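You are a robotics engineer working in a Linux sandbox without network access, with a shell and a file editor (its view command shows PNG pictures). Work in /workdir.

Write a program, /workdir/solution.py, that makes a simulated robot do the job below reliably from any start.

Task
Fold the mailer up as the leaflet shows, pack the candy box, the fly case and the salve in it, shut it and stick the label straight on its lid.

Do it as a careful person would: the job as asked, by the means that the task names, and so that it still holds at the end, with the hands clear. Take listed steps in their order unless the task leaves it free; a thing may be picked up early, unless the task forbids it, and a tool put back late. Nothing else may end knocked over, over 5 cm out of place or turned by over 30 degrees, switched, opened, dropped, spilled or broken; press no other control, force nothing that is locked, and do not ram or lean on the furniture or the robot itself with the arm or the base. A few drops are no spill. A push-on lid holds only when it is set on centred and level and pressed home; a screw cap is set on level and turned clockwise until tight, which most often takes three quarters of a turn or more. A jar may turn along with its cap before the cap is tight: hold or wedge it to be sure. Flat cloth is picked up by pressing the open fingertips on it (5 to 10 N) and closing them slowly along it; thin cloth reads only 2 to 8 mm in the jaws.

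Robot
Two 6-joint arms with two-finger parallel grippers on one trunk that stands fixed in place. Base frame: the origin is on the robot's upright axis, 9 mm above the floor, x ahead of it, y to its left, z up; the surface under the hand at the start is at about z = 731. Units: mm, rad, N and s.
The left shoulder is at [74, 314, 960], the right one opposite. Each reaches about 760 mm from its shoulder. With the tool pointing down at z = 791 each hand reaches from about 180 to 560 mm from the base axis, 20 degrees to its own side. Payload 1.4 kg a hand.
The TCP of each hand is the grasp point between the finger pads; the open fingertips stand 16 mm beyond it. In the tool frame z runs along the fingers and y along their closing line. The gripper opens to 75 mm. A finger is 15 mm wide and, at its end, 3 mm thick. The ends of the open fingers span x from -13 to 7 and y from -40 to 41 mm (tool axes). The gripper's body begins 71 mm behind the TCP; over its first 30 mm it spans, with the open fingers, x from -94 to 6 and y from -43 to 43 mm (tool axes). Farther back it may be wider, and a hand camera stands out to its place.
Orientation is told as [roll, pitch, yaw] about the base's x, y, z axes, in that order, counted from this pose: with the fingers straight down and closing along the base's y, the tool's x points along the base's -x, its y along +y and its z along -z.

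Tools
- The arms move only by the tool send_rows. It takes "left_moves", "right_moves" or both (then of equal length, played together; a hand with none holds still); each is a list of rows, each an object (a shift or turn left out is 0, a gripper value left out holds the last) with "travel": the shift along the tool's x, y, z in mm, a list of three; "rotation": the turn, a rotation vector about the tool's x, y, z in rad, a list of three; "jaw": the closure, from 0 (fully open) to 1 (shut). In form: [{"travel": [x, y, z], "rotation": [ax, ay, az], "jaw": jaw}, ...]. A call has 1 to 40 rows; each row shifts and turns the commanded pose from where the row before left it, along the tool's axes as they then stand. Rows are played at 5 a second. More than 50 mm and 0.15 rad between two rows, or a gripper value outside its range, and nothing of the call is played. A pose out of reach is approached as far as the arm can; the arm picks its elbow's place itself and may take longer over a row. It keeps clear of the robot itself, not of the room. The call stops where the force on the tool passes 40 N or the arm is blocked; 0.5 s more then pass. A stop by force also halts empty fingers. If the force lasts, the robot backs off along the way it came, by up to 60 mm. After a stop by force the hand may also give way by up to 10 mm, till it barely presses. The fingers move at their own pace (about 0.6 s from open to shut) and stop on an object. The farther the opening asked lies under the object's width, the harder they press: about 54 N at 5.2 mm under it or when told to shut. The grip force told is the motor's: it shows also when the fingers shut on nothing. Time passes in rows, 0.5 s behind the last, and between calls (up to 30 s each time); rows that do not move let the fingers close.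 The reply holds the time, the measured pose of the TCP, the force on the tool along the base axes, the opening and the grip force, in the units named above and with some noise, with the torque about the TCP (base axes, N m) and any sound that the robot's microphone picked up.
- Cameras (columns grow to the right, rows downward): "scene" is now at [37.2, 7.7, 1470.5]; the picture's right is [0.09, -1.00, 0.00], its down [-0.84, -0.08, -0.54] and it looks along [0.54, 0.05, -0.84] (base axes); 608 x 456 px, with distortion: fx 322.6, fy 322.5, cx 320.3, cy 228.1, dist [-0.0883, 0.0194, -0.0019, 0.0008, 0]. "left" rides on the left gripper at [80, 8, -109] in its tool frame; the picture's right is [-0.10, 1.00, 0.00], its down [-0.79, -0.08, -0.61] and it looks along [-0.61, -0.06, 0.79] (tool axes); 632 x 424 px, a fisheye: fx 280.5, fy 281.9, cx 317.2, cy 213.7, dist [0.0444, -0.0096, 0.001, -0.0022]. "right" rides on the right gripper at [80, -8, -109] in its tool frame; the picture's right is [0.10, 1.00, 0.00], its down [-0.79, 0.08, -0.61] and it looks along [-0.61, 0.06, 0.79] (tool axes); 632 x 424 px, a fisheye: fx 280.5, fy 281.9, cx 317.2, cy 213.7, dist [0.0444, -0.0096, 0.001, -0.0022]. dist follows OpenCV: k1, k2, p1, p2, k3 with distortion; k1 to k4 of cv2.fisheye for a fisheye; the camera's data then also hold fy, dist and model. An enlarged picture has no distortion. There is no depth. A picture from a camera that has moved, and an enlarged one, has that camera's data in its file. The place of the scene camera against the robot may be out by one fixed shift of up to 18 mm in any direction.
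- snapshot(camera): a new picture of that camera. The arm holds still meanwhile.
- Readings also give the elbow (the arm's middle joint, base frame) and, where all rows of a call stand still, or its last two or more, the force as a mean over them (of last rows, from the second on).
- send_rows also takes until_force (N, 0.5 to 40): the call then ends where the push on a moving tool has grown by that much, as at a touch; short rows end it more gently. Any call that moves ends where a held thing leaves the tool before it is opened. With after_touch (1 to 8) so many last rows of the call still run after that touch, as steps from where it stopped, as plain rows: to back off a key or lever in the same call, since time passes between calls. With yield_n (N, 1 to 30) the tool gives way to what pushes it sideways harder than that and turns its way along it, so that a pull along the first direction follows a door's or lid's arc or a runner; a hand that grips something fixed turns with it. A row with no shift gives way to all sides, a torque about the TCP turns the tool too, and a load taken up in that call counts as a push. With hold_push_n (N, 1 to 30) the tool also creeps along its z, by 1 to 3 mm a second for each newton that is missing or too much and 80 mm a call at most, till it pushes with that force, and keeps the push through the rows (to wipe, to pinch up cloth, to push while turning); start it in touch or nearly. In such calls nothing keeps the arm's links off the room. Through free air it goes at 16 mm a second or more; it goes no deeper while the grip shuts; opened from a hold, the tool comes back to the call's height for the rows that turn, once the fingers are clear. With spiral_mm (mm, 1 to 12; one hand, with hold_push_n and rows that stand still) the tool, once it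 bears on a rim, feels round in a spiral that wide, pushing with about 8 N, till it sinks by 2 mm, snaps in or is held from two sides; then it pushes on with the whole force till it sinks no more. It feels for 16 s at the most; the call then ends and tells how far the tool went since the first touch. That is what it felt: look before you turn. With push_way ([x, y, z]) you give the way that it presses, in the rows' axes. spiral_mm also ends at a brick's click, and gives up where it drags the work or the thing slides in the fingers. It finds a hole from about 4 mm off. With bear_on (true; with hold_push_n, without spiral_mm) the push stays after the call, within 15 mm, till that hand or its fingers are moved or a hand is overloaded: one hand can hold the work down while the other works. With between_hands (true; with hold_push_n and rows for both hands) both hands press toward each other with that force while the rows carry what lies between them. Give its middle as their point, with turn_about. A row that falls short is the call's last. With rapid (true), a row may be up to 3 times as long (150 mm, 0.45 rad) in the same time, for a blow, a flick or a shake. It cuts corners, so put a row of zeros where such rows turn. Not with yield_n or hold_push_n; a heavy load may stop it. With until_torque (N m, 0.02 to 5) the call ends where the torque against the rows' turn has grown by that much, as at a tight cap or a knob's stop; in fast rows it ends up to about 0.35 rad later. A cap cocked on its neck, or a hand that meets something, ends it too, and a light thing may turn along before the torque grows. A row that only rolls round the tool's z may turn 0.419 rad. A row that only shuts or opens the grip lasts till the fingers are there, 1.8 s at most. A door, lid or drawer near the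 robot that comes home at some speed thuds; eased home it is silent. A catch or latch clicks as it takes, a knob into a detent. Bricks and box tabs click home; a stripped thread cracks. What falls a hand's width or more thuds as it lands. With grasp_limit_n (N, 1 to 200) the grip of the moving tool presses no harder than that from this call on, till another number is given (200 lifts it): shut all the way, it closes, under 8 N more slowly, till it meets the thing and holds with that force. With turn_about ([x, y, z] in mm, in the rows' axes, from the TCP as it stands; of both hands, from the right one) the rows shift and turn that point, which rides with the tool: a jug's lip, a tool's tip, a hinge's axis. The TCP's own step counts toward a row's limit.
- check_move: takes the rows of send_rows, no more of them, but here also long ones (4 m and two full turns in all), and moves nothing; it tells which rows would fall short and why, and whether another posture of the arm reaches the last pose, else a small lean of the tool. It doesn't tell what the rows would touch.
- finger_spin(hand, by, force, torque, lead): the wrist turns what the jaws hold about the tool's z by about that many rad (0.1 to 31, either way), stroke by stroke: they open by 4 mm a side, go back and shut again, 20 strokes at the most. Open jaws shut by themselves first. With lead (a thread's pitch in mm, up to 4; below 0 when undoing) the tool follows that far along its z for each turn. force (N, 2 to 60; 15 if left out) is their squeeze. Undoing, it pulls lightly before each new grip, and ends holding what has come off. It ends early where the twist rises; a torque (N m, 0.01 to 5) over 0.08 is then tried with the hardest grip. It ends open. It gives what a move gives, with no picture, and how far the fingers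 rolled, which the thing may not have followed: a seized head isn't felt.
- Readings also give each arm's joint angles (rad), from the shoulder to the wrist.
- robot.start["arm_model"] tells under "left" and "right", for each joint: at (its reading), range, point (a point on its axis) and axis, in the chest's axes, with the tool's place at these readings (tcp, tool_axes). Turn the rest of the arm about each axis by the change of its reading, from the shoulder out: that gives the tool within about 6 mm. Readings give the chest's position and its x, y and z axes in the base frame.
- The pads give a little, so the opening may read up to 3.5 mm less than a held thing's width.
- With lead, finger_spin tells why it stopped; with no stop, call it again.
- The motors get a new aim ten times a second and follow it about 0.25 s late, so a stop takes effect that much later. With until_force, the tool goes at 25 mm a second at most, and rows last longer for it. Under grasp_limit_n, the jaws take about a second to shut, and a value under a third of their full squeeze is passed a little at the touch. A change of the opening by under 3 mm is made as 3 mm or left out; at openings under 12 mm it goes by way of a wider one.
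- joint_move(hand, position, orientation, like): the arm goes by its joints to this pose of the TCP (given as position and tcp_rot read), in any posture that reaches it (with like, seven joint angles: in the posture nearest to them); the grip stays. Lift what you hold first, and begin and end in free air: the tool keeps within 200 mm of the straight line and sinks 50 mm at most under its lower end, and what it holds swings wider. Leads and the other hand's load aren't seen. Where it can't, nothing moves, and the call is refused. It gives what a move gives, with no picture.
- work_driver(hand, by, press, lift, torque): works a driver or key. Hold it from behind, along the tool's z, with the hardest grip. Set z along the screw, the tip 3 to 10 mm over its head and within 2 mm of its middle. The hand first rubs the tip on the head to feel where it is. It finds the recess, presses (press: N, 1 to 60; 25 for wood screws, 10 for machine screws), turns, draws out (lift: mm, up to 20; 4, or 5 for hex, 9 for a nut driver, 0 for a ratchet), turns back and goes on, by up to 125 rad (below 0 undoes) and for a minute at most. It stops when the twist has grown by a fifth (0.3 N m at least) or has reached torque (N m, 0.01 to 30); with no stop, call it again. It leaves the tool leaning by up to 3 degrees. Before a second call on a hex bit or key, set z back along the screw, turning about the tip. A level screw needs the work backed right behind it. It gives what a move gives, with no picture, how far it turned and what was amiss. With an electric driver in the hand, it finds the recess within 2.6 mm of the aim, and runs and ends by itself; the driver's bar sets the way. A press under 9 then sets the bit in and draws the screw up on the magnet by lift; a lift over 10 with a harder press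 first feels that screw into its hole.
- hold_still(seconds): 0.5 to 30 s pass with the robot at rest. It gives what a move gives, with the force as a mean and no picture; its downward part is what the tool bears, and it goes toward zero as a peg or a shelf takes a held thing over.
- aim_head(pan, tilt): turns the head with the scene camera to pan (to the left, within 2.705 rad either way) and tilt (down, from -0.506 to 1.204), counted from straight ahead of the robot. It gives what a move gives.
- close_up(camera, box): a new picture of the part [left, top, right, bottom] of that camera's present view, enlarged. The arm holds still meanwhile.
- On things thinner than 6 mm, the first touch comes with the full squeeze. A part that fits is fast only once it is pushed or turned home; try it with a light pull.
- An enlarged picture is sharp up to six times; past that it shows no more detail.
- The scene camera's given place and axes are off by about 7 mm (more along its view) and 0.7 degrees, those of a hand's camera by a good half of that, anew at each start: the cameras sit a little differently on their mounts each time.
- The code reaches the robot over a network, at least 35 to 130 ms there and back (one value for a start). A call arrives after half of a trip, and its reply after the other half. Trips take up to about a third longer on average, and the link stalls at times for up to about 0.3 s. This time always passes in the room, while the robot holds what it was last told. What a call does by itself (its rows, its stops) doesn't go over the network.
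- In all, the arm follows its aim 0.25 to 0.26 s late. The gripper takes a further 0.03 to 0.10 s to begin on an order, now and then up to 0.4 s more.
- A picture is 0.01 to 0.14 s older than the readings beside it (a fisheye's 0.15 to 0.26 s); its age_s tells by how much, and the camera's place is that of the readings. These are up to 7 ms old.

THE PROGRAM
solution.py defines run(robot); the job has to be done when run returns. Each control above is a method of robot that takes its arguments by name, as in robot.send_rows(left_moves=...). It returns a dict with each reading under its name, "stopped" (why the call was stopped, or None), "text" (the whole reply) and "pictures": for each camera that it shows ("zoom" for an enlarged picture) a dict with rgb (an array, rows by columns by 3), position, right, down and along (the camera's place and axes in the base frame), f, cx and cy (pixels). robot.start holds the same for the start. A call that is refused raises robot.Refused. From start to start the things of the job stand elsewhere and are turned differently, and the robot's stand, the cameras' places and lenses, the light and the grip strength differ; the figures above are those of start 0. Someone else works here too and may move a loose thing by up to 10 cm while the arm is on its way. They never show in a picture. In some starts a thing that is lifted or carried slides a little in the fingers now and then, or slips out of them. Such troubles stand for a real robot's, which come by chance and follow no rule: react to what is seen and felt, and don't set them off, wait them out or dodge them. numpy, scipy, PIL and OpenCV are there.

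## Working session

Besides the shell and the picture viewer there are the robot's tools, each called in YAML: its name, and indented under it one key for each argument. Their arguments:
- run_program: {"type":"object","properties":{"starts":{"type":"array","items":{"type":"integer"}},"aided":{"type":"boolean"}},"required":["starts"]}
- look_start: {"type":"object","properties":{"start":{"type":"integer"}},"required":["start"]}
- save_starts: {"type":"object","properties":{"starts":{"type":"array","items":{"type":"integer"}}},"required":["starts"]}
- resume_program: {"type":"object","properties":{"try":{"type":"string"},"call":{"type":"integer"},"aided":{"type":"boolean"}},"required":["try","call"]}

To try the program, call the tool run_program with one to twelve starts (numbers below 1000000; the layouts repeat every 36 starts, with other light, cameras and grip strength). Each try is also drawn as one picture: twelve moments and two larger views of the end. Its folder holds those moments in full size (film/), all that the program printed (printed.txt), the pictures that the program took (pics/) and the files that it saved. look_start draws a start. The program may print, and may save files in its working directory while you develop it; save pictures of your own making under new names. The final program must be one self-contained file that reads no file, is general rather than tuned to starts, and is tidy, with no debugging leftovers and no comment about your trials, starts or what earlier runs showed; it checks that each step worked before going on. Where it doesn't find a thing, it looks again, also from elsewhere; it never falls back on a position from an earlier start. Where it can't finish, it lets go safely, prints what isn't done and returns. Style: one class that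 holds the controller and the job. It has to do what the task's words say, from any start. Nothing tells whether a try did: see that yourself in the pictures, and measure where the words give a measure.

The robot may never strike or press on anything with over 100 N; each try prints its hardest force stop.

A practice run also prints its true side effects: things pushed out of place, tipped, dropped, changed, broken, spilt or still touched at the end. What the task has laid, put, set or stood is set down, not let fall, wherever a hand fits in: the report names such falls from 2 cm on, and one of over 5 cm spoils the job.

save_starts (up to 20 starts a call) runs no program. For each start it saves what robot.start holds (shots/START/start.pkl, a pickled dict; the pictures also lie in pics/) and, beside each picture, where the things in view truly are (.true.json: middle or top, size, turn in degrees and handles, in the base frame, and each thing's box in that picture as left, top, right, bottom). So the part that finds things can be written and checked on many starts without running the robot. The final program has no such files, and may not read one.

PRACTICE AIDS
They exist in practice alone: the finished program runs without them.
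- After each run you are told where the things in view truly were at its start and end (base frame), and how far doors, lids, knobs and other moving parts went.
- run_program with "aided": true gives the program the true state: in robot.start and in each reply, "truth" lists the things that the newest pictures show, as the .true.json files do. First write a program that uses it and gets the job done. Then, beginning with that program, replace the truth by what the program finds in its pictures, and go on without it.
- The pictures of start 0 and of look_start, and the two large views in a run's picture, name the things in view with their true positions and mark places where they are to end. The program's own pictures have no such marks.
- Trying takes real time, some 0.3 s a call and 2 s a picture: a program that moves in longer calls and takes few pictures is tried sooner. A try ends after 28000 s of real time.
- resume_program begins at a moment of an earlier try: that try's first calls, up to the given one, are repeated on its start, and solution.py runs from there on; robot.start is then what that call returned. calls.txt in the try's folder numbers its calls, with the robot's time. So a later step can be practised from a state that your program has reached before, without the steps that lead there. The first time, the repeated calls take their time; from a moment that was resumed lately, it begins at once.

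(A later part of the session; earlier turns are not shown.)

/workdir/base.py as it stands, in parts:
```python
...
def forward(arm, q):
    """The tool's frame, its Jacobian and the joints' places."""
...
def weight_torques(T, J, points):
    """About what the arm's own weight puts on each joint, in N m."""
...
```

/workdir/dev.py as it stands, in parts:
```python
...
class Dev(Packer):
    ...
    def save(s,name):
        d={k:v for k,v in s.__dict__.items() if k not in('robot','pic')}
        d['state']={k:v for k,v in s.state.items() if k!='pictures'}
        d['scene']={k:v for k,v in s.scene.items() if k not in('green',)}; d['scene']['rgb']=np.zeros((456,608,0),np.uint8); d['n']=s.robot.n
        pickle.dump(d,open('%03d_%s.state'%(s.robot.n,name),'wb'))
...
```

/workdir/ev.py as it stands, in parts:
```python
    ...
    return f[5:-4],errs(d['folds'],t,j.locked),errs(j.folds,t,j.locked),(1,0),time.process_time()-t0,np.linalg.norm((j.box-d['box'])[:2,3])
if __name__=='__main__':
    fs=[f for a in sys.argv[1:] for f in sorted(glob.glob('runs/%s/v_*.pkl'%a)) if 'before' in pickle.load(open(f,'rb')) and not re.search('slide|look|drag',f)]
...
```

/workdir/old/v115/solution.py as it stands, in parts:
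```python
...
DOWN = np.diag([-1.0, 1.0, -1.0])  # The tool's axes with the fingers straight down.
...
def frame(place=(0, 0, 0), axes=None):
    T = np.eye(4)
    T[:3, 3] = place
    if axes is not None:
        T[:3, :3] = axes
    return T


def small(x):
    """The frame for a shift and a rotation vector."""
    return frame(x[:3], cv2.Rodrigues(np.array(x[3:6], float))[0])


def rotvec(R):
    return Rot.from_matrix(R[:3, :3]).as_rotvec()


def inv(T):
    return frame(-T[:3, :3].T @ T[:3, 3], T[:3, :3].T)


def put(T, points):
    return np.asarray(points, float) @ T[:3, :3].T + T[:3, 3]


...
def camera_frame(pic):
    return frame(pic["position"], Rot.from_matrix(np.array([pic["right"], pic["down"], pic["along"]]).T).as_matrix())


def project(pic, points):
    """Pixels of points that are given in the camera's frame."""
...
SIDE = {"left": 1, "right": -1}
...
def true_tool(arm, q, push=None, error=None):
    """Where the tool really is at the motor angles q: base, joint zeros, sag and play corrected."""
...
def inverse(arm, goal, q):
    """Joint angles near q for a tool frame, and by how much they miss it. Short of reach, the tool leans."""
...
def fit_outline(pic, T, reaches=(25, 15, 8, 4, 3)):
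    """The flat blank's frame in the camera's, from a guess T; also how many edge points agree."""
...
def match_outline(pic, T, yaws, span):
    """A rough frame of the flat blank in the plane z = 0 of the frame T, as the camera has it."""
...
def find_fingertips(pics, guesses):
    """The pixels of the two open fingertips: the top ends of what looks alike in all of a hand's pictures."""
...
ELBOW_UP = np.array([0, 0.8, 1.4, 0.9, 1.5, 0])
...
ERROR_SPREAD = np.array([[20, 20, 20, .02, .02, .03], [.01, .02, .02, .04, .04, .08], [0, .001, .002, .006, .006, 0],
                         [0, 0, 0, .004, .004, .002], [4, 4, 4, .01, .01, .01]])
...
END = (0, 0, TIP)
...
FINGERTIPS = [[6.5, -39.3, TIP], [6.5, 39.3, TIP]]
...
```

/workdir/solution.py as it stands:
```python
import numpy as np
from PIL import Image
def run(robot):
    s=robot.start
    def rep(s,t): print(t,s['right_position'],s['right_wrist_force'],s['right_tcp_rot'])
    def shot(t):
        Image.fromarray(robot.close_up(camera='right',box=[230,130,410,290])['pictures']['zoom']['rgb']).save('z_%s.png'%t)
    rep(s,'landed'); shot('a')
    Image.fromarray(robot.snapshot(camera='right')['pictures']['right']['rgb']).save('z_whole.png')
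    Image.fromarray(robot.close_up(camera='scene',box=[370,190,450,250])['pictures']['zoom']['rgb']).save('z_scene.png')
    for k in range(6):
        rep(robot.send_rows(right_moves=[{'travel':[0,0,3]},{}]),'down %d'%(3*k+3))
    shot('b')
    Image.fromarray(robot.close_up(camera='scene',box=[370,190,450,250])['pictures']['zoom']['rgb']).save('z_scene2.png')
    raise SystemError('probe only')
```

```bash
cd /workdir && cp old/v115/solution.py solution.py && python3 - <<'E'
from PIL import Image, ImageDraw
fs=['runs/120_start1355/z_%s.png'%t for t in ('a','b','whole','scene','scene2')]+['runs/119_start1355/v_415_edge.png']
W=Image.new('RGB',(3*560,2*420))
for i,f in enumerate(fs):
    im=Image.open(f).convert('RGB').resize((560,420)); ImageDraw.Draw(im).text((4,4),f.split('/')[-1]); W.paste(im,(i%3*560,i//3*420))
W.save('a.png')
import glob
fs=sorted(glob.glob('runs/118_start1355/pics/*right.png')); print(fs)
W=Image.new('RGB',(4*420,3*282))
for i,f in enumerate(fs[:12]):
    im=Image.open(f).convert('RGB').resize((420,282)); ImageDraw.Draw(im).text((4,4),f.split('/')[-1]); W.paste(im,(i%4*420,i//4*282))
W.save('b.png')
E
sed -n 95,330p solution.py
```

```text
['runs/118_start1355/pics/000_right.png', 'runs/118_start1355/pics/047_right.png', 'runs/118_start1355/pics/051_right.png', 'runs/118_start1355/pics/054_right.png', 'runs/118_start1355/pics/057_right.png', 'runs/118_start1355/pics/061_right.png', 'runs/118_start1355/pics/064_right.png', 'runs/118_start1355/pics/067_right.png', 'runs/118_start1355/pics/071_right.png', 'runs/118_start1355/pics/074_right.png', 'runs/118_start1355/pics/077_right.png']
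    out = cv2.remap(image, p.reshape(-1, p.shape[-2], 2), None, cv2.INTER_LINEAR)
    return out.reshape(p.shape[:-1] + image.shape[2:])


# The arms' model

HANDS = ("left", "right")
SIDE = {"left": 1, "right": -1}
OTHER = {"left": "right", "right": "left"}
TIP = 16.0
JOINTS = [0, 1, 3, 4, 5, 6]
STRAIGHTEST_ELBOW = 0.5
# How far each joint yields beyond its motor: in rad for a N m, and in rad as its load changes sides.
FLEX = np.array([1.5, 1.0, 1.5, 5, 5, 5]) / 1000
PLAY = 0.003


def arm_model(start, hand):
    m = start["arm_model"][hand]
    chest = np.array(start["chest position"])
    limits = np.array(m["range"])[JOINTS]
    limits[2, 0] = STRAIGHTEST_ELBOW
    return dict(error=np.zeros((5, 6)), at=np.array(m["at"])[JOINTS], range=limits,
                point=np.array(m["point"])[JOINTS] + chest, axis=unit(np.array(m["axis"])[JOINTS]),
                tool=frame(m["tcp"] + chest, Rot.from_matrix(np.array(m["tool_axes"]).T).as_matrix()))


def forward(arm, q):
    """The tool's frame, its Jacobian and the joints' places."""
    T = np.eye(4)
    axes, points = [], []
    for p, a, angle in zip(arm["point"], arm["axis"], q - arm["at"]):
        axes.append(T[:3, :3] @ a)
        points.append(put(T, p))
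        R = cv2.Rodrigues(a * angle)[0]
        T = T @ frame(p - R @ p, R)
    T = T @ arm["tool"]
    axes, points = np.array(axes), np.array(points)
    return T, np.vstack([np.cross(axes, T[:3, 3] - points).T, axes.T]), points


def weight_torques(T, J, points):
    """About what the arm's own weight puts on each joint, in N m."""
    masses = [(1, 1.5, points[1:3].mean(0)), (2, 1.0, points[2:4].mean(0)), (3, 0.45, points[4]),
              (4, 0.4, points[5]), (5, 0.7, put(T, [-40, 0, -90]))]
    torques = np.zeros(6)
    for last, mass, centre in masses:
        lever = centre - points
        torques[:last + 1] += 0.0098 * mass * (J[4] * lever[:, 0] - J[3] * lever[:, 1])[:last + 1]
    return torques


def true_tool(arm, q, push=None, error=None):
    """Where the tool really is at the motor angles q: base, joint zeros, sag and play corrected."""
    e = arm["error"] if error is None else error
    T, J, points = forward(arm, q)
    g = weight_torques(T, J, points)
    q = q + e[1] + e[2] * g + e[3] * np.tanh(g / 0.1)
    if push is not None:
        load = -J[:3].T @ push / 1000
        q = q + FLEX * load + PLAY * (np.tanh((g + load) / 0.1) - np.tanh(g / 0.1))
    return small(e[0]) @ forward(arm, q)[0]


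def inverse(arm, goal, q):
    """Joint angles near q for a tool frame, and by how much they miss it. Short of reach, the tool leans."""
    weight = np.array([1, 1, 1, 30, 30, 30.0])
    # A joint whose zero is off meets one of its end stops that much sooner.
    low, high = np.clip(arm["range"].T - arm["error"][1], *arm["range"].T)
    for _ in range(40):
        T, J, _ = forward(arm, q)
        miss = weight * np.r_[goal[:3, 3] - T[:3, 3], cv2.Rodrigues(goal[:3, :3] @ T[:3, :3].T)[0].ravel()]
        J = J * weight[:, None]
        for _ in range(2):
            step = np.linalg.solve(J.T @ J + 2 * np.eye(6), J.T @ miss)
            J = J * np.where(step > 0, q < high, q > low)
        q = np.clip(q + step * min(1, 0.4 / (np.abs(step).max() + 1e-9)), low, high)
        if np.abs(step).max() < 0.001:
            break
    return q, float(np.linalg.norm(miss))


def string(a, b, radius, count):
    return np.c_[np.linspace(a, b, count), np.full(count, radius)]


HAND_BALLS = np.vstack([string([-44, 0, -100], [-44, 0, -166], 33, 4), string([-10, 0, -118], [65, 0, -118], 8, 6),
                        [[86, 0, -118, 20]], string([-3, 0, 8], [-8, 0, -60], 9, 6),
                        string([-3, 0, 8], [-78, 0, -62], 9, 8),
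                        *(string([x, -33, -78], [x, 33, -78], 13, 4) for x in (-4, -30, -58, -84))])


def arm_balls(arm, q):
    """Balls (x, y, z, radius) that fill the hand, the wrist and the forearm."""
    T, _, points = forward(arm, q)
    hub = put(T, [-44, 0, -166])
    out = unit(points[4] - hub)
    balls = np.vstack([np.c_[put(T, HAND_BALLS[:, :3]), HAND_BALLS[:, 3]], string(points[2], points[3], 45, 7),
                       string(hub + 40 * out, hub + 72 * out, 36, 2), string(points[3], hub + 40 * out, 38, 3)])
    balls[:, :3] = put(true_tool(arm, q) @ inv(T), balls[:, :3])
    return balls


# The blank's model

def across(x, angle):
    """The fold about a crease that runs across the mailer at x."""
    return about([x, 0, 0], [0, -np.sign(x), 0], angle)


def alongside(y, angle):
    """The fold about a crease that runs along the mailer at y."""
    return about([0, y, 0], [np.sign(y), 0, 0], angle)


def both_halves(half):
    return half + [(x, -y) for x, y in half[::-1] if y]


# The blank's panels in its own frame (x toward the lid, y to the left): parent, fold, crease and outline.
PANELS = {
    "base": (None, None, 0, both_halves([(-51.5, 93.3), (51.5, 93.3)])),
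    "front": ("base", across, -51.5,
              both_halves([(-98.5, 0), (-100.5, 6.5), (-104.5, 10), (-109, 11.3), (-109, 90), (-51.5, 90)])),
    "back": ("base", across, 51.5, both_halves([(51.5, 90), (109.6, 90)])),
    "lid": ("back", across, 109.6, both_halves([(109.6, 82.2), (209.1, 82.2)])),
    "tuck": ("lid", across, 209.1,
             both_halves([(209.1, 76.7), (241, 76.7), (248.5, 75.2), (255, 71), (259.3, 64.5), (260.8, 56.7)])),
}
SIDE_PANELS = {
    "front ear": ("front", 90, [(-107, 90), (-105.5, 113), (-91.5, 136.5), (-58.5, 136.5), (-55, 133), (-55, 90)]),
    "back ear": ("back", 90, [(55, 90), (55, 133), (58.5, 136.5), (91.5, 136.5), (105.5, 113), (107, 90)]),
    "wing": ("lid", 82.2,
             [(111.5, 82.2), (116, 94.5), (124, 106), (133, 115), (146, 125), (156, 130), (185.5, 130), (202, 82.2)]),
    "outer": ("base", 93.3, [(-52.5, 93.3), (-52.5, 151.3), (52.5, 151.3), (52.5, 93.3)]),
    "top": ("{} outer", 151.3, [(-48.5, 151.3), (-48.5, 158.2), (48.5, 158.2), (48.5, 151.3)]),
    "inner": ("{} top", 158.2, [(-48.5, 158.2), (-45, 213.5), (45, 213.5), (48.5, 158.2)]),
}
PANELS.update({f"{side} {name}": (parent.format(side), alongside, s * crease, [(x, s * y) for x, y in outline[::s]])
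               for side, s in SIDE.items() for name, (parent, crease, outline) in SIDE_PANELS.items()})
OUTLINE = np.array(both_halves([
    (-98.5, 0), (-100.5, 6.5), (-104.5, 10), (-109, 11.3), (-109, 90), (-107, 92), (-105.5, 113), (-91.5, 136.5),
    (-58.5, 136.5), (-55, 133), (-52.5, 135), (-52.5, 151.3), (-48.5, 152), (-45, 213.5), (45, 213.5), (48.5, 152),
    (52.5, 151.3), (52.5, 135), (55, 133), (58.5, 136.5), (91.5, 136.5), (105.5, 113), (107, 92), (111.5, 82.2),
    (116, 94.5), (124, 106), (133, 115), (146, 125), (156, 130), (185.5, 130), (202, 82.2), (209.1, 82.2),
    (209.5, 76.7), (241, 76.7), (248.5, 75.2), (255, 71), (259.3, 64.5), (260.8, 56.7)]))


# Seeing the flat blank

def along_edges(polygon, spacing=5.0):
    """Points on the longer edges of a clockwise polygon, with their outward normals."""
    points, normals = [], []
    for a, b in zip(polygon, np.roll(polygon, -1, 0)):
        length = np.linalg.norm(b - a)
        n = int((length - 2) / spacing)
        for t in (np.arange(n) + 1) / (n + 1):
            points.append([*(a + t * (b - a)), 0])
            normals.append([(a[1] - b[1]) / length, (b[0] - a[0]) / length, 0])
    return np.array(points), np.array(normals)


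def greenness(pic):
    if "green" not in pic:
        rgb = cv2.GaussianBlur(pic["rgb"].astype(np.float32), (0, 0), 0.7)
        pic["green"] = (rgb[..., 1] - rgb[..., 0]) / (rgb[..., 1] + rgb[..., 0] + 20)
    return pic["green"]


def find_edges(pic, T, points, normals, reach):
    """Where green gives way to wood near the projected points: pixels, normals, which were found."""
    P = put(T, points)
    p = project(pic, P)
    t = unit(project(pic, put(T, points + np.cross(normals, UP))) - p + 1e-9)
    n = np.c_[t[:, 1], -t[:, 0]]
    n *= np.sign(np.sum(n * (project(pic, put(T, points + normals)) - p), 1))[:, None]
    s = np.arange(-reach - 3, reach + 3.1, 0.5)
    g = sample(greenness(pic), p[:, None] + s[:, None] * n[:, None])
    inside, outside = g[:, :-12], g[:, 12:]
    score = (g[:, 4:-8] - g[:, 8:-4]) * (inside > 0.06) * (outside < -0.025)
    k = np.argmax(score * (1 - 0.3 * np.abs(s[6:-6]) / reach), 1)
    i = np.arange(len(p))
    window = g[i[:, None], k[:, None] + np.arange(13)]
    share = (window - window[:, -1:]) / np.maximum(window[:, :1] - window[:, -1:], 1e-3)
    offset = s[k] + 0.5 * (np.clip(share, 0, 1).sum(1) - 0.5)
    return p + offset[:, None] * n, n, (score[i, k] > 0.05) & (unit(P)[:, 2] > 0.45)


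def fit_outline(pic, T, reaches=(25, 15, 8, 4, 3)):
    """The flat blank's frame in the camera's, from a guess T; also how many edge points agree."""
    points, normals = along_edges(OUTLINE)
    points[:, 2] = np.where(np.sum((inv(T)[:3, 3] - points) * normals, 1) > 0, 0.0, 1.5)
    x = np.zeros(6)
    for reach in reaches:
        q, n, ok = find_edges(pic, small(x) @ T, points, normals, reach)

        def miss(x):
            d = np.sum((project(pic, put(small(x) @ T, points[ok])) - q[ok]) * n[ok], 1)
            return np.r_[d, x[:3] / 15, x[3:] / 0.08]
        fit = least_squares(miss, x, loss="cauchy", f_scale=reach / 4, x_scale=[1, 1, 1, .005, .005, .005])
        x = fit.x
    return small(x) @ T, int(np.sum(np.abs(fit.fun[:-6]) < 1)), int(ok.sum())


def match_outline(pic, T, yaws, span):
    """A rough frame of the flat blank in the plane z = 0 of the frame T, as the camera has it."""
    cell = 5.0
    ticks = np.arange(-span - 300, span + 301, cell)
    x, y = np.meshgrid(ticks, ticks)
    P = put(T, np.dstack([x, y, 0 * x]))
    g = sample(greenness(pic), project(pic, P)) * (unit(P)[..., 2] > 0.5)
    seen = (g > 0.08).astype(np.float32) - (g < -0.04)
    best = (-np.inf, None)
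    for yaw in yaws:
        R = turn(UP, yaw)
        shape = np.zeros((121, 121), np.float32)
        cv2.fillPoly(shape, [np.round(OUTLINE @ R[:2, :2].T / cell + 60).astype(np.int32)], 1)
        shape = 2 * shape - cv2.dilate(shape, np.ones((13, 13)))
        _, score, _, (i, j) = cv2.minMaxLoc(cv2.matchTemplate(seen, shape, cv2.TM_CCORR))
        if score > best[0]:
            best = (score, frame([i * cell - span, j * cell - span, 0], R))
    return T @ best[1]


def find_fingertips(pics, guesses):
    """The pixels of the two open fingertips: the top ends of what looks alike in all of a hand's pictures."""
    greens = np.array([greenness(pic) for pic in pics])
    tint = greens.std(0) + np.abs(greens - np.median(greens[:, 360:400, 280:360], (1, 2), keepdims=True)).mean(0)
    du, dv = np.meshgrid(np.arange(-30, 30, 0.25), np.arange(-25, 45, 0.25))
    tips = []
    for u, v in project(pics[0], guesses):
        patch = sample(tint, np.dstack([u + du, v + dv]))
        dark = patch < (np.percentile(patch[-60:], 15) + np.median(patch[:100, 80:160])) / 2
        _, labels, stats, _ = cv2.connectedComponentsWithStats(dark.astype(np.uint8))
        finger = labels == 1 + np.argmax(stats[1:, 4])
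        top = dv[finger].min()
```

View /workdir/a.png

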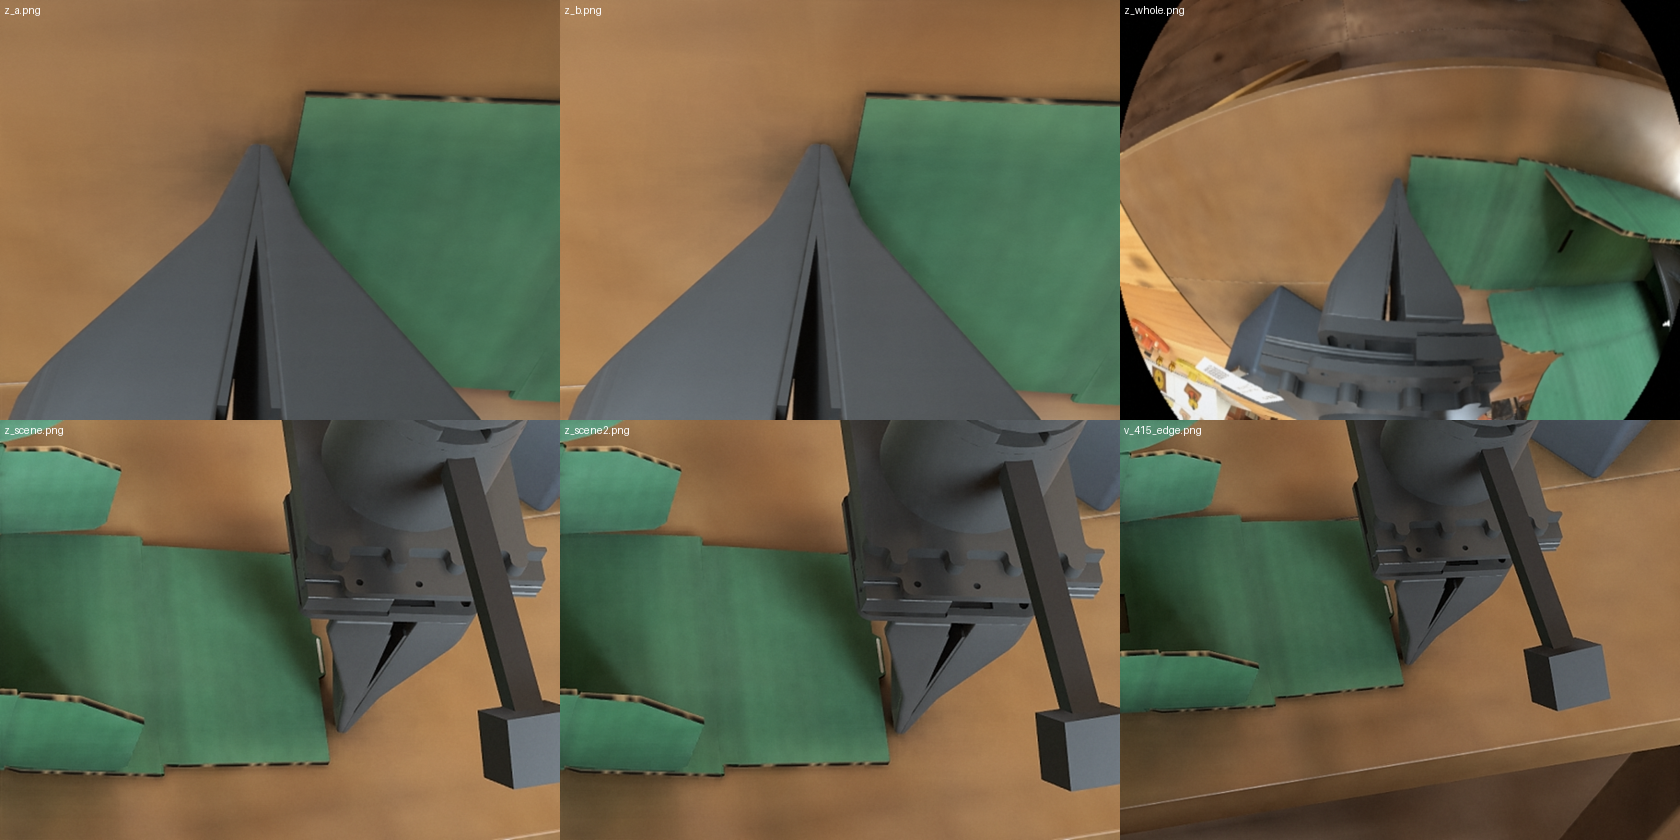

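View /workdir/b.png

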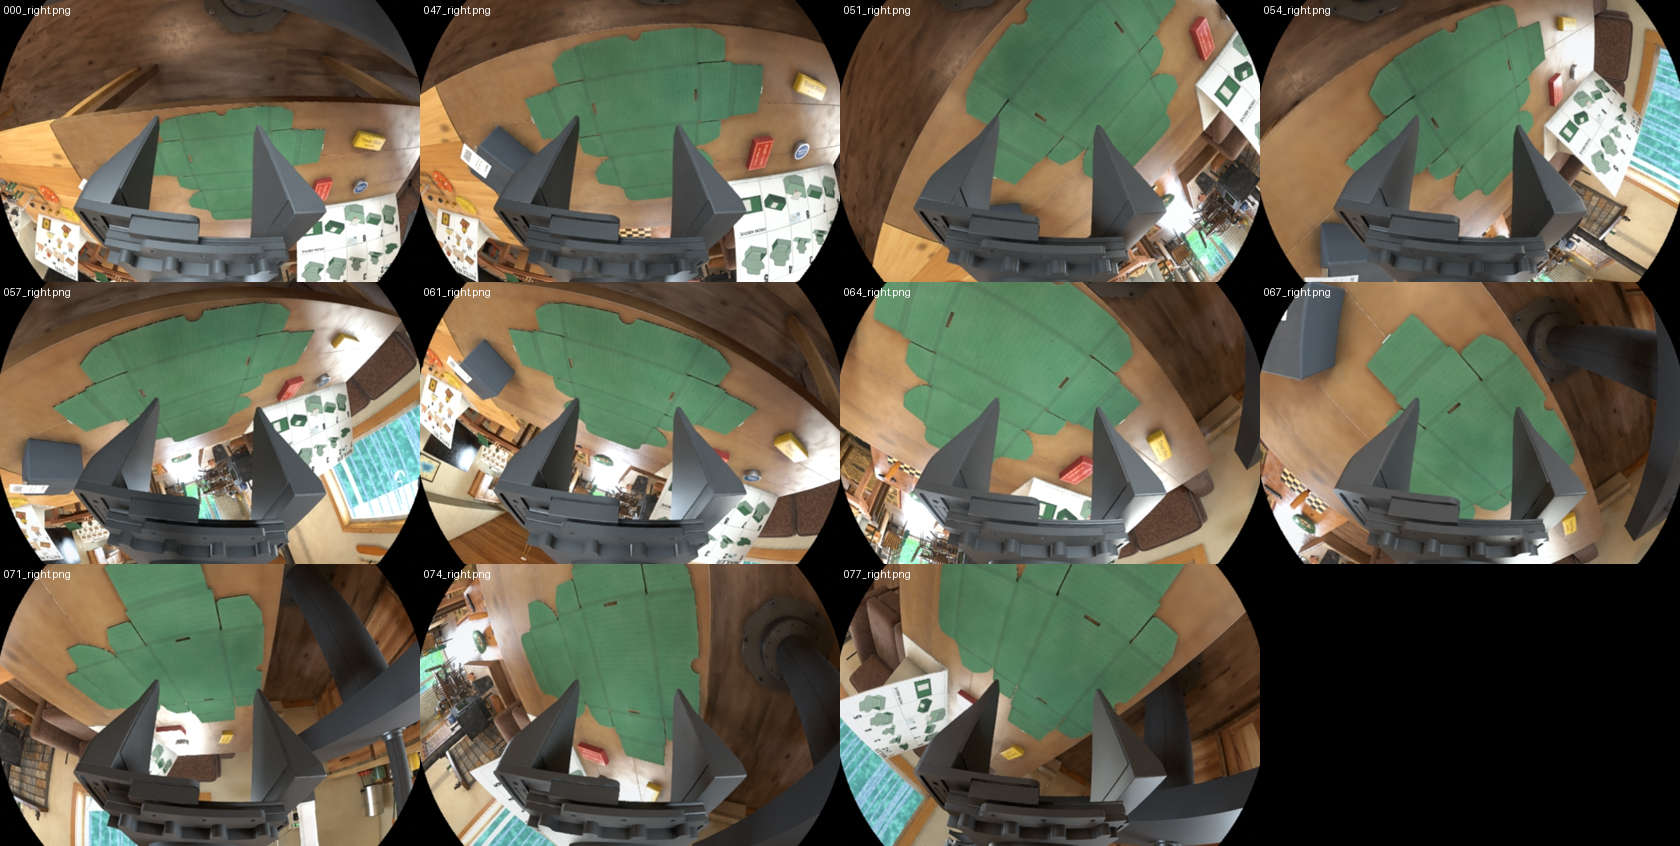

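```bash
cd /workdir && python3 - <<'E'
import glob,re,numpy as np
rows=[]
for f in sorted(glob.glob('runs/09[0-9]_start*/trace.txt')+glob.glob('runs/1[01][0-9]_start*/trace.txt')):
    L=[l for l in open(f) if ' raise_inner:' in l]
    for i,l in enumerate(L):
        if ' raise_inner:11 ' in l and i+4<len(L) and ' raise_inner:12 ' in L[i+1] and ' raise_inner:15 ' in L[i+2]:
            def P(l):
                m=re.search(r'([LR]) (\S+) e (\S+) F (\S+)',l); return m.group(1),[list(map(float,m.group(k).split(','))) for k in (2,3,4)]
            h,a=P(l); _,b=P(L[i+1]); _,c=P(L[i+2])
            ok=c[1][1]>-18
            rows.append((f.split('/')[1],h,ok,a,b,c,L[i+2].split('|')[1].strip(),L[i+4].split('|')[1].strip()))
print(len(rows),sum(r[2] for r in rows))
for h in 'LR':
    R=[r for r in rows if r[1]==h]; print(h,len(R),sum(r[2] for r in R))
    G=[r for r in R if r[2]]
    for k,n in ((3,'land'),(4,'push'),(5,'lift')):
        A=np.array([r[k] for r in G]); print(' ',n,'e',A[:,1].mean(0).round(1),A[:,1].std(0).round(1),'F',A[:,2].mean(0).round(1),A[:,2].std(0).round(1))
for r in rows:
    if not r[2]: print(r[0],r[1],*[('e',*map(int,x[1]),'F',*map(int,x[2])) for x in r[3:6]],r[6],'|',r[7])
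E
ls runs/119_start1355/*.state | tail -3; grep -n "STIFFNESS =\|FRICTION_LAG =\|^FOR_\|^PARK" -A1 solution.py | head -30
```

```text
106 93
L 53 44
  land e [-1.4  1.   1. ] [1.9 1.5 1. ] F [0.2 0.9 6.8] [1.3 0.8 1.6]
  push e [-3.7  0.8  0.5] [1.8 1.  1. ] F [-3.   8.8  2.8] [2.4 0.9 1.5]
  lift e [-2.8 -2.4 -0. ] [1.5 3.1 1.6] F [-1.7  5.9  3.1] [1.7 0.8 1.1]
R 53 49
  land e [-1.   0.2  0.8] [2.5 1.9 1.2] F [0.1 0.7 6. ] [2.1 1.1 2.1]
  push e [-3.  -0.8  0.1] [2.5 1.2 1.1] F [-2.1  9.   2.2] [2.9 1.3 1.4]
  lift e [-1.3 -3.1 -1.9] [2.8 4.8 2.8] F [-1.   6.2  2.6] [1.9 1.2 1.3]
099_start134 R ('e', 2, -2, -1, 'F', 5, -4, 4) ('e', -1, -3, -1, 'F', 4, 6, 1) ('e', -6, -44, -10, 'F', -1, 1, -1) x=439 | 
099_start141 L ('e', -1, 2, 0, 'F', -1, 1, 7) ('e', -3, 0, 0, 'F', -6, 8, 3) ('e', 1, -29, -6, 'F', -3, 1, 2) Lt=4 Li=5 | Lt=17 Li=118
099_start141 R ('e', -2, 3, 1, 'F', 0, 1, 8) ('e', -1, -2, 1, 'F', -1, 8, 2) ('e', 5, -19, -5, 'F', -2, 4, 1) Rt=2 x=412 y=73 yaw=3 | 
106_start1211 L ('e', -4, 3, -1, 'F', -4, 2, 6) ('e', -5, 0, -1, 'F', -6, 9, 1) ('e', -4, -33, -6, 'F', -4, 1, 1) Lt=5 Li=3 | Lt=7 Li=5
106_start1211 L ('e', 0, 0, 0, 'F', 2, 1, 7) ('e', -5, 1, 0, 'F', -5, 9, 2) ('e', -3, -20, 0, 'F', -3, 5, 3) Lt=46 Li=31 | Lo=2 Lt=108 Li=27
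108_start1246 L ('e', 1, 1, 0, 'F', 1, 0, 3) ('e', -5, 1, 0, 'F', -7, 10, 1) ('e', 2, -31, -3, 'F', -4, 1, 1) Lt=4 Li=5 | Lo=3 Lt=18 Li=116
108_start1257 L ('e', -1, 1, 1, 'F', 0, 1, 6) ('e', -4, 1, 0, 'F', -6, 9, 3) ('e', 2, -31, -3, 'F', -3, 1, 1) Lt=3 Li=9 | Lt=15 Li=122
115_start1296 L ('e', 0, -1, 1, 'F', 0, 2, 7) ('e', -3, 0, 0, 'F', -4, 9, 4) ('e', 3, -32, -5, 'F', -3, 1, 0) Lt=2 | 
115_start1319 R ('e', -4, 1, -2, 'F', -4, 1, 2) ('e', -5, -2, -2, 'F', -4, 6, 2) ('e', -6, -19, -7, 'F', 0, 4, -1) x=464 y=-4 yaw=9 | 
115_start1319 R ('e', -1, 1, -3, 'F', 0, 0, 1) ('e', -3, -1, -2, 'F', -2, 8, 2) ('e', -4, -31, -5, 'F', -2, 1, -1) Rt=2 x=467 y=-1 | 
115_start1325 L ('e', -1, 3, 1, 'F', 0, 1, 8) ('e', -5, 1, 0, 'F', -6, 9, 5) ('e', 6, -27, -5, 'F', -2, 2, 1)  | Lt=2
115_start1326 L ('e', -1, 3, 1, 'F', 0, 2, 7) ('e', -2, 1, 0, 'F', -5, 9, 2) ('e', 1, -31, -7, 'F', -3, 2, 1) Lt=3 Li=2 | Lt=5 Li=4
119_start1355 L ('e', -6, 3, -1, 'F', -4, 3, 6) ('e', -5, 0, -1, 'F', -6, 10, 3) ('e', 0, -34, -7, 'F', -2, 0, 0) Lt=2 | 
runs/119_start1355/398_press_top_l_1.state
runs/119_start1355/405_shift.state
runs/119_start1355/424_raise_inner_r.state
592:FRICTION_LAG = np.array([4.5, 13, 9, 10, 8, 8]) / 1000
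593:STIFFNESS = np.array([80, 80, 80, 10, 10, 10.0])
594-ELBOW_UP = np.array([0, 0.8, 1.4, 0.9, 1.5, 0])
--
598:PARK = {h: frame([240, SIDE[h] * 400, 1000], DOWN) for h in HANDS}
599-# Points at the fingers' ends, in the tool's frame.
--
628:FOR_BLANK = (np.vstack([np.c_[RIM[::6], np.zeros(len(RIM[::6]))],
629-                        [(67, 269, 82, 20), (57, 301, 146, 20), (144, 215, 235, 13), (125, 268, 255, 13),
--
633:FOR_RIGHT = (np.vstack([string((-110, -150, 10), (70, -190, 10), 25, 3),
634-                        [(0, -110, 0, 25), (55, 95, 0, 0), (65, 130, 120, 0), (16, 150, 111, 20), (101, -64, 103, 13),
--
636:FOR_TUCK = (np.vstack([[(-115, -244, 112, 45), (-175, -247, 130, 45), (66, -151, 57, 20)], FOR_RIGHT[0][3:]]),
637-            (435, 40), 8)
638:FOR_EARS = (np.vstack([[(-40, -225, 10, 20), (40, -215, 10, 20), (40, -268, 82, 20), (-160, -215, 90, 20)],
639-                       FOR_RIGHT[0][:6]]), (420, 0), 8)
640:FOR_LEFT = (np.array([(102, 217, 194, 13), (65, 303, 149, 20), (63, 275, 128, 20), (80, 130, 110, 10),
641-                      (-60, -115, 95, 15), (55, 95, 0, 0), (55, -95, 0, 0), (-55, -95, 0, 0), (55, -130, 90, 0),
```

```bash
cd /workdir && cat runs/118_start1355/pics/047_right.json; grep -n "^VIEWS" -A5 solution.py; grep -n "^ERROR_SPREAD" -A3 solution.py; grep -n "def camera_frame" -A4 solution.py; grep -n "def calibrate" -A52 c2.py | tail -22; ls runs/119_start1355/pics | grep right.png | tr '\n' ' '; grep -n "calibrate" runs/119_start1355/trace.txt
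```

```text
{"position": [332.9, -51.1, 1039.9], "right": [-0.1031, 0.994, 0.038], "down": [0.7579, 0.0538, 0.6502], "along": [0.6442, 0.0958, -0.7588], "f": 280.5, "cx": 317.2, "cy": 213.7, "fy": 281.9, "dist": [0.0444, -0.0096, 0.001, -0.0022], "model": "fisheye", "age_s": 0.203}606:VIEWS = [((0, 0, 0), (-50, 30, 170)), ((-35, 20, 10), (-60, 100, 130)), ((-10, 42, 0), (-60, 150, 125)),
607-         ((15, 35, 25), (-130, 80, 125)), ((20, 0, 30), (-160, 0, 125)), ((45, 10, 5), (-60, -20, 125)),
608-         ((60, -8, -8), (-10, 130, 125)), ((90, 28, 0), (-30, 170, 125)), ((90, 10, 30), (-110, 60, 125)),
609-         ((130, 25, 15), (-20, 90, 140))]
610-MIDDLE = (38.6, 0, 0)
611-# Small panels, on which a fingertip has the best hold of the flat blank.
596:ERROR_SPREAD = np.array([[20, 20, 20, .02, .02, .03], [.01, .02, .02, .04, .04, .08], [0, .001, .002, .006, .006, 0],
597-                         [0, 0, 0, .004, .004, .002], [4, 4, 4, .01, .01, .01]])
598-PARK = {h: frame([240, SIDE[h] * 400, 1000], DOWN) for h in HANDS}
599-# Points at the fingers' ends, in the tool's frame.
70:def camera_frame(pic):
71-    return frame(pic["position"], Rot.from_matrix(np.array([pic["right"], pic["down"], pic["along"]]).T).as_matrix())
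72-
73-
74-def project(pic, points):
97-
98-        def miss(x):
99-            e = x.reshape(5, 6) * ERROR_SPREAD
100-            K = mount @ small(e[4])
101-            out = [x * 0.6, (project(pics[0], put(inv(K), FINGERTIPS)) - tips).ravel() * 1.5]
102-            for q, C in views:
103-                E = K @ inv(C) @ true_tool(arm, q, error=e)
104-                out += [E[:3, 3], rotvec(E) * 200]
105-            return np.concatenate(out)
106-        fit = least_squares(miss, np.zeros(30), loss="soft_l1", f_scale=1.5, max_nfev=25)
107-        arm["error"] = fit.x.reshape(5, 6) * ERROR_SPREAD
108-        arm["mount"] = mount @ small(arm["error"][4])
109-        self.goal[hand] = true_tool(arm, self.q[hand])
110-        before = self.box
111-        self.survey({})
112-        self.note(hand, 'cal', len(views), fit.fun[30:34], '%.2f' % fit.fun[34:].std(), '%.1f' % apart(before, self.box))
113-        return fit.fun[34:].std() < 2 and apart(before, self.box) < 4
114-
115-    def recentre(self):
116-        """Shift the world, which the head's camera has set, to where the two arms have it."""
117-        point = self.box[:3, 3]
118-        shift = frame(point - np.mean([put(small(arm["error"][0]), point) for arm in self.arm.values()], 0))
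000_right.png 047_right.png 051_right.png 054_right.png 058_right.png 061_right.png 064_right.png 068_right.png 071_right.png 074_right.png 078_right.png 460_right.png 463_right.png 466_right.png 2:9 calibrate:12 L -86,53,155 e -3,1,1 F -6,2,-2 w75.1 | 
3:12 calibrate:12 L -57,96,113 e -0,1,-2 F 3,-1,1 w75.1 | 
4:15 calibrate:12 L -60,141,113 e -0,1,-0 F -4,-1,-0 w75.1 | 
5:18 calibrate:12 L -125,70,113 e -2,-2,-0 F 3,-2,-0 w75.1 | 
6:21 calibrate:12 L -154,0,111 e -2,0,-1 F -2,4,-1 w75.1 | 
7:24 calibrate:12 L -63,-20,104 e -4,3,-5 F -4,2,-2 w75.1 | 
8:27 calibrate:12 L -33,141,99 e 16,-5,-10 F 6,-2,-1 w75.1 | 
9:30 calibrate:12 L -31,164,108 e -1,2,-3 F 4,-1,0 w75.1 | 
10:33 calibrate:12 L -104,58,111 e -2,-0,-0 F 0,0,2 w75.1 | 
11:36 calibrate:12 L -18,83,128 e -3,-0,2 F -4,2,-2 w75.1 | 
13:41 calibrate:12 R -74,43,157 e 9,-11,3 F -6,3,-2 w75.1 | 
14:44 calibrate:12 R -58,97,114 e -1,3,-1 F 3,-0,0 w75.1 | 
15:47 calibrate:12 R -60,140,114 e 0,0,0 F -3,0,0 w75.1 | 
16:50 calibrate:12 R -124,71,114 e -1,-1,1 F 3,-1,-0 w75.1 | 
17:53 calibrate:12 R -153,-1,112 e -1,-1,0 F -1,3,-1 w75.1 | 
18:56 calibrate:12 R -60,-22,110 e -1,0,0 F 5,-4,1 w75.1 | 
19:59 calibrate:12 R -29,137,95 e 21,-11,-15 F 3,-2,-2 w75.1 | 
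20:62 calibrate:12 R -31,163,109 e -1,0,-2 F 4,-0,0 w75.1 | 
21:65 calibrate:12 R -105,56,112 e -3,-2,1 F 1,-0,1 w75.1 | 
22:68 calibrate:12 R -17,84,125 e -1,0,-1 F -5,1,-1 w75.1 | 
```

```bash
cd /workdir && cat > calx.py <<'E'
import sys,glob,json,pickle,importlib.util
import numpy as np
from PIL import Image
spec=importlib.util.spec_from_file_location('S','old/v115/solution.py'); S=importlib.util.module_from_spec(spec); spec.loader.exec_module(S)
globals().update({k:v for k,v in S.__dict__.items() if not k.startswith('__')})
np.set_printoptions(precision=1,suppress=True,linewidth=200)
def load(run,hand):
    sts=sorted(glob.glob(run+'/*_look.state'))[:2]
    d=pickle.load(open(sts[-1],'rb')); arm=d['arm'][hand]; box=d['box']
    mount=arm['mount']@inv(small(arm['error'][4]))
    pics=[];views=[]
    for f in sorted(glob.glob(run+'/pics/0[0-8][0-9]_%s.png'%hand))[1:11]:
        p=json.load(open(f[:-3]+'json')); p['rgb']=np.array(Image.open(f).convert('RGB')); pics.append(p)
        q=inverse({**arm,'error':np.zeros((5,6))},camera_frame(p)@inv(mount),views[-1][0] if views else ELBOW_UP)[0]
        T,good,found=fit_outline(p,match_outline(p,inv(camera_frame(p))@box,range(-9,10,3),60))
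        if good>70 and good>.85*found: views.append((q,box@inv(T),good,found))
    return arm,box,mount,pics,views,find_fingertips(pics,put(inv(mount),FINGERTIPS))
def solve(arm,mount,pics,views,tips,loss='soft_l1',x0=None):
    def miss(x):
        e=x.reshape(5,6)*ERROR_SPREAD; K=mount@small(e[4])
        out=[x*.6,(project(pics[0],put(inv(K),FINGERTIPS))-tips).ravel()*1.5]
        for q,C,*_ in views:
            E=K@inv(C)@true_tool(arm,q,error=e); out+=[E[:3,3],rotvec(E)*200]
        return np.concatenate(out)
    return least_squares(miss,np.zeros(30) if x0 is None else x0,loss=loss,f_scale=1.5,max_nfev=25)
if __name__=='__main__':
  for run,hand in zip(sys.argv[1::2],sys.argv[2::2]):
    arm,box,mount,pics,views,tips=load('runs/'+run,hand)
    fit=solve(arm,mount,pics,views,tips); R=fit.fun[34:].reshape(-1,6); print(run,hand,'%.2f'%R.std(),'range',arm['range'][3:5].round(2).tolist(), 'zero',np.round(arm['error'][1],3).tolist())
    n=np.linalg.norm(R,axis=1); print('  ',n); k=n.argmax(); print('   worst',k,R[k],np.round(views[k][0],2).tolist(),views[k][2:])
    f2=solve(arm,mount,pics,views[:k]+views[k+1:],tips)
    q=inverse(arm,frame([430,SIDE[hand]*220,box[2,3]+16],DOWN),ELBOW_UP)[0]
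    t=[put(true_tool(arm,q,error=f.x.reshape(5,6)*ERROR_SPREAD),END) for f in (fit,f2)]
    print('   without: %.2f'%f2.fun[34:].std(),'tip change',t[1]-t[0])
E
python3 calx.py 119_start1355 right 119_start1355 left 115_start1319 right 115_start1314 left 106_start1211 right 108_start1251 left
```

```text
119_start1355 right 1.89 range [[-1.54, 1.54], [0.03, 3.11]] zero [-0.001, -0.024, -0.018, 0.136, 0.012, -0.034]
   [3.6 1.4 1.8 2.9 4.  9.4 8.6 1.4 2.3 2.8]
   worst 5 [-2.4 -8.9  1.4  0.4  0.1  0.7] [0.7, 1.01, 0.68, 1.27, 1.5, -0.07] (169, 169)
   without: 1.63 tip change [-2.   0.   0.7]
119_start1355 left 0.56 range [[-1.54, 1.54], [0.03, 3.11]] zero [-0.001, 0.013, 0.001, 0.061, -0.013, -0.011]
   [1.6 1.4 1.  1.4 1.  1.7 2.  0.9 0.6 1.6]
   worst 6 [ 0.2  1.2 -0.8 -0.5  0.7  1. ] [0.45, 0.97, 0.83, 1.45, 1.63, -0.58] (120, 121)
   without: 0.52 tip change [0.3 0.6 0.2]
115_start1319 right 1.60 range [[-1.54, 1.54], [0.03, 3.11]] zero [-0.001, -0.033, -0.015, 0.139, 0.009, -0.03]
   [2.8 0.9 1.4 3.  3.3 7.8 7.3 1.3 2.4 1.8]
   worst 5 [-2.9 -7.2  0.6  0.1  0.2  0.3] [0.68, 0.99, 0.77, 1.21, 1.49, -0.1] (175, 176)
   without: 1.37 tip change [-1.9  0.2  0.8]
115_start1314 left 1.47 range [[-1.54, 1.54], [0.03, 3.11]] zero [-0.001, -0.015, -0.004, 0.09, -0.006, 0.021]
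   [1.8 1.2 0.5 3.2 2.4 8.4 5.3 1.5 2.3 1.5]
   worst 5 [-5.1  6.6  0.2 -0.6 -0.9  0.6] [0.73, 1.11, 0.53, 1.31, 1.5, -0.04] (189, 190)
   without: 1.02 tip change [-1.7 -0.3  0.5]
106_start1211 right 1.38 range [[-1.54, 1.54], [0.03, 3.11]] zero [-0.001, -0.023, 0.001, 0.114, 0.013, -0.03]
   [1.6 1.3 1.4 2.4 2.5 5.4 7.7 0.9 1.8 2. ]
   worst 6 [ 6.4 -4.1 -0.7  0.7 -1.2  0.3] [0.46, 0.92, 0.94, 1.43, 1.63, -0.57] (73, 74)
   without: 0.98 tip change [ 0.7 -1.   0.3]
108_start1251 left 1.04 range [[-1.54, 1.54], [0.03, 3.11]] zero [-0.001, -0.014, 0.02, -0.078, -0.022, 0.016]
   [1.3 2.1 1.5 0.9 2.2 6.4 2.2 0.7 1.3 1.5]
   worst 5 [ 1.4 -5.5 -2.9 -0.1 -0.6  1. ] [0.96, 1.12, 0.51, 1.31, 1.55, 0.19] (217, 218)
   without: 0.62 tip change [ 0.5  0.1 -0. ]
```

```bash
cd /workdir && cat > t.py <<'E'
from calx import *
for run,hand in zip(sys.argv[1::2],sys.argv[2::2]):
    arm,box,mount,pics,views,tips=load('runs/'+run,hand)
    q=inverse(arm,frame([430,SIDE[hand]*220,box[2,3]+16],DOWN),ELBOW_UP)[0]
    print(run,hand); t0=None
    for drop in ([],[6],[5,6]):
        f=solve(arm,mount,pics,[v for i,v in enumerate(views) if i not in drop],tips)
        e=f.x.reshape(5,6)*ERROR_SPREAD
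        t=put(true_tool(arm,q,error=e),END); t0=t if t0 is None else t0
        K=mount@small(e[4]); Es=[K@inv(C)@true_tool(arm,qq,error=e) for qq,C,*_ in views]
        print('  drop',drop,'%.2f'%f.fun[34:].std(),'tip',t-t0,'zero',np.round(e[1],3).tolist(),np.array([np.linalg.norm(np.r_[E[:3,3],rotvec(E)*200]) for E in Es]))
    for i in (5,6):
        T=true_tool(arm,views[i][0],error=e); print('    view',i,'world miss',T[:3,:3]@Es[i][:3,3],T[:3,:3]@rotvec(Es[i])*57.3,'g',weight_torques(*forward(arm,views[i][0])).round(2).tolist(),pics[i]['age_s'])
E
python3 t.py 119_start1355 right 115_start1319 right 115_start1314 left 106_start1211 right 108_start1251 left; sed -n 39,70p runs/119_start1355/calls.txt | tr '\n' ';'
```

```text
119_start1355 right
  drop [] 1.89 tip [0. 0. 0.] zero [-0.001, -0.025, -0.02, 0.137, 0.01, -0.036] [3.6 1.4 1.8 2.9 4.  9.4 8.6 1.4 2.3 2.8]
  drop [6] 1.59 tip [ 0.8 -1.8  1. ] zero [-0.001, -0.03, -0.021, 0.134, 0.011, -0.035] [ 4.2  1.5  1.2  2.9  3.1  9.3 10.7  1.8  1.4  2.7]
  drop [5, 6] 1.12 tip [-1.7 -1.2  1.9] zero [-0.002, -0.017, 0.006, 0.098, 0.01, -0.039] [ 6.6  1.2  1.4  2.   1.6 13.  11.7  1.2  0.9  2.3]
    view 5 world miss [12.8 -2.3 -0.8] [-0.  -0.1 -0.3] g [0.0, 12.71, 5.49, 0.46, 0.04, -0.0] 0.214
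    view 6 world miss [ 9.8 -4.   3.9] [-0.6 -0.6 -0.3] g [0.0, 12.24, 5.07, 0.0, -0.06, 0.0] 0.196
115_start1319 right
  drop [] 1.60 tip [0. 0. 0.] zero [-0.001, -0.029, -0.014, 0.137, 0.009, -0.03] [2.8 0.9 1.4 3.  3.3 7.8 7.3 1.3 2.4 1.8]
  drop [6] 1.31 tip [ 1.1 -1.5  0.5] zero [-0.0, -0.031, -0.019, 0.127, 0.01, -0.03] [3.  1.1 0.9 3.1 2.7 7.5 9.7 1.6 1.8 2. ]
  drop [5, 6] 0.97 tip [-1.2 -1.1  1.5] zero [-0.001, -0.016, 0.006, 0.098, 0.01, -0.035] [ 5.6  0.9  1.1  2.1  1.3 11.1 10.4  1.1  1.2  1.7]
    view 5 world miss [10.9 -1.6  0.8] [ 0.2 -0.1 -0.1] g [0.0, 12.66, 5.52, 0.47, 0.05, -0.0] 0.176
    view 6 world miss [ 7.1 -5.1  2.6] [ 0.2 -1.4 -0.3] g [0.0, 12.27, 5.04, -0.03, -0.05, -0.0] 0.198
115_start1314 left
  drop [] 1.47 tip [0. 0. 0.] zero [-0.001, -0.02, -0.004, 0.093, -0.007, 0.018] [1.8 1.2 0.5 3.2 2.4 8.4 5.3 1.5 2.3 1.5]
  drop [6] 1.38 tip [0.3 1.  0.5] zero [-0.001, -0.024, -0.004, 0.094, -0.005, 0.018] [1.9 1.3 0.5 3.1 1.9 8.7 6.3 1.5 1.8 1.5]
  drop [5, 6] 0.66 tip [-1.7  0.1  1. ] zero [-0.001, -0.012, 0.012, 0.078, -0.005, 0.014] [ 2.8  1.   0.2  2.4  1.  11.5  6.8  1.1  1.3  1.6]
    view 5 world miss [11.3  0.1  1.4] [-0.1 -0.4 -0.2] g [0.0, 13.11, 5.47, 0.48, 0.04, -0.0] 0.168
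    view 6 world miss [5.2 2.9 2.4] [ 0.5  0.4 -0. ] g [0.0, 12.33, 5.05, -0.02, -0.05, -0.0] 0.158
106_start1211 right
  drop [] 1.38 tip [0. 0. 0.] zero [-0.001, -0.024, -0.002, 0.117, 0.012, -0.031] [1.6 1.3 1.4 2.4 2.5 5.4 7.7 0.9 1.8 2. ]
  drop [6] 0.98 tip [ 0.7 -1.   0.3] zero [-0.0, -0.024, -0.007, 0.108, 0.013, -0.031] [1.8 1.4 1.1 2.3 2.1 5.4 9.6 1.  1.5 2.1]
  drop [5, 6] 0.68 tip [-0.5 -0.9  0.8] zero [-0.001, -0.018, 0.006, 0.094, 0.012, -0.036] [2.7 1.2 1.3 1.9 1.2 7.3 9.6 0.8 1.1 2.2]
    view 5 world miss [ 7.1 -1.5  0.1] [ 0.2 -0.  -0.1] g [0.0, 12.17, 5.54, 0.47, 0.04, -0.0] 0.207
    view 6 world miss [ 5.4 -6.1  1.1] [ 0.7 -1.3 -0.1] g [0.0, 11.73, 4.95, -0.11, -0.05, -0.0] 0.215
108_start1251 left
  drop [] 1.04 tip [0. 0. 0.] zero [-0.001, -0.015, 0.019, -0.075, -0.023, 0.016] [1.3 2.1 1.5 0.9 2.2 6.4 2.2 0.7 1.3 1.5]
  drop [6] 1.04 tip [0.9 0.7 0.8] zero [-0.001, -0.016, 0.018, -0.072, -0.023, 0.019] [1.2 2.2 1.4 1.  1.9 6.4 4.  0.8 1.3 1.6]
  drop [5, 6] 0.57 tip [1.5 0.8 0.9] zero [-0.001, -0.009, 0.015, -0.069, -0.023, 0.021] [1.3 2.2 1.3 1.1 1.7 7.3 4.  0.5 1.  1.4]
    view 5 world miss [-5.8 -2.1  3.7] [-0.1 -0.3 -0.3] g [0.0, 13.17, 5.48, 0.5, 0.02, -0.0] 0.229
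    view 6 world miss [0.1 3.3 1.5] [0.4 0.1 0.1] g [0.0, 11.5, 4.82, -0.23, -0.01, -0.0] 0.228
39 35.1 s close_up;40 35.8 s check_move;41 38.6 s send_rows;42 38.7 s snapshot;43 38.9 s check_move;44 40.9 s send_rows;45 41.0 s snapshot;46 41.1 s check_move;47 42.9 s send_rows;48 43.0 s snapshot;49 43.2 s check_move;50 45.2 s send_rows;51 45.3 s snapshot;52 45.4 s check_move;53 47.5 s send_rows;54 47.6 s snapshot;55 47.7 s check_move;56 49.6 s send_rows;57 49.7 s snapshot;58 49.9 s check_move;59 51.5 s send_rows;60 51.6 s snapshot;61 51.7 s check_move;62 53.9 s send_rows;63 54.0 s snapshot;64 54.2 s check_move;65 56.0 s send_rows;66 56.1 s snapshot;67 56.3 s check_move;68 58.3 s send_rows;69 58.4 s snapshot;70 63.5 s send_rows;
```

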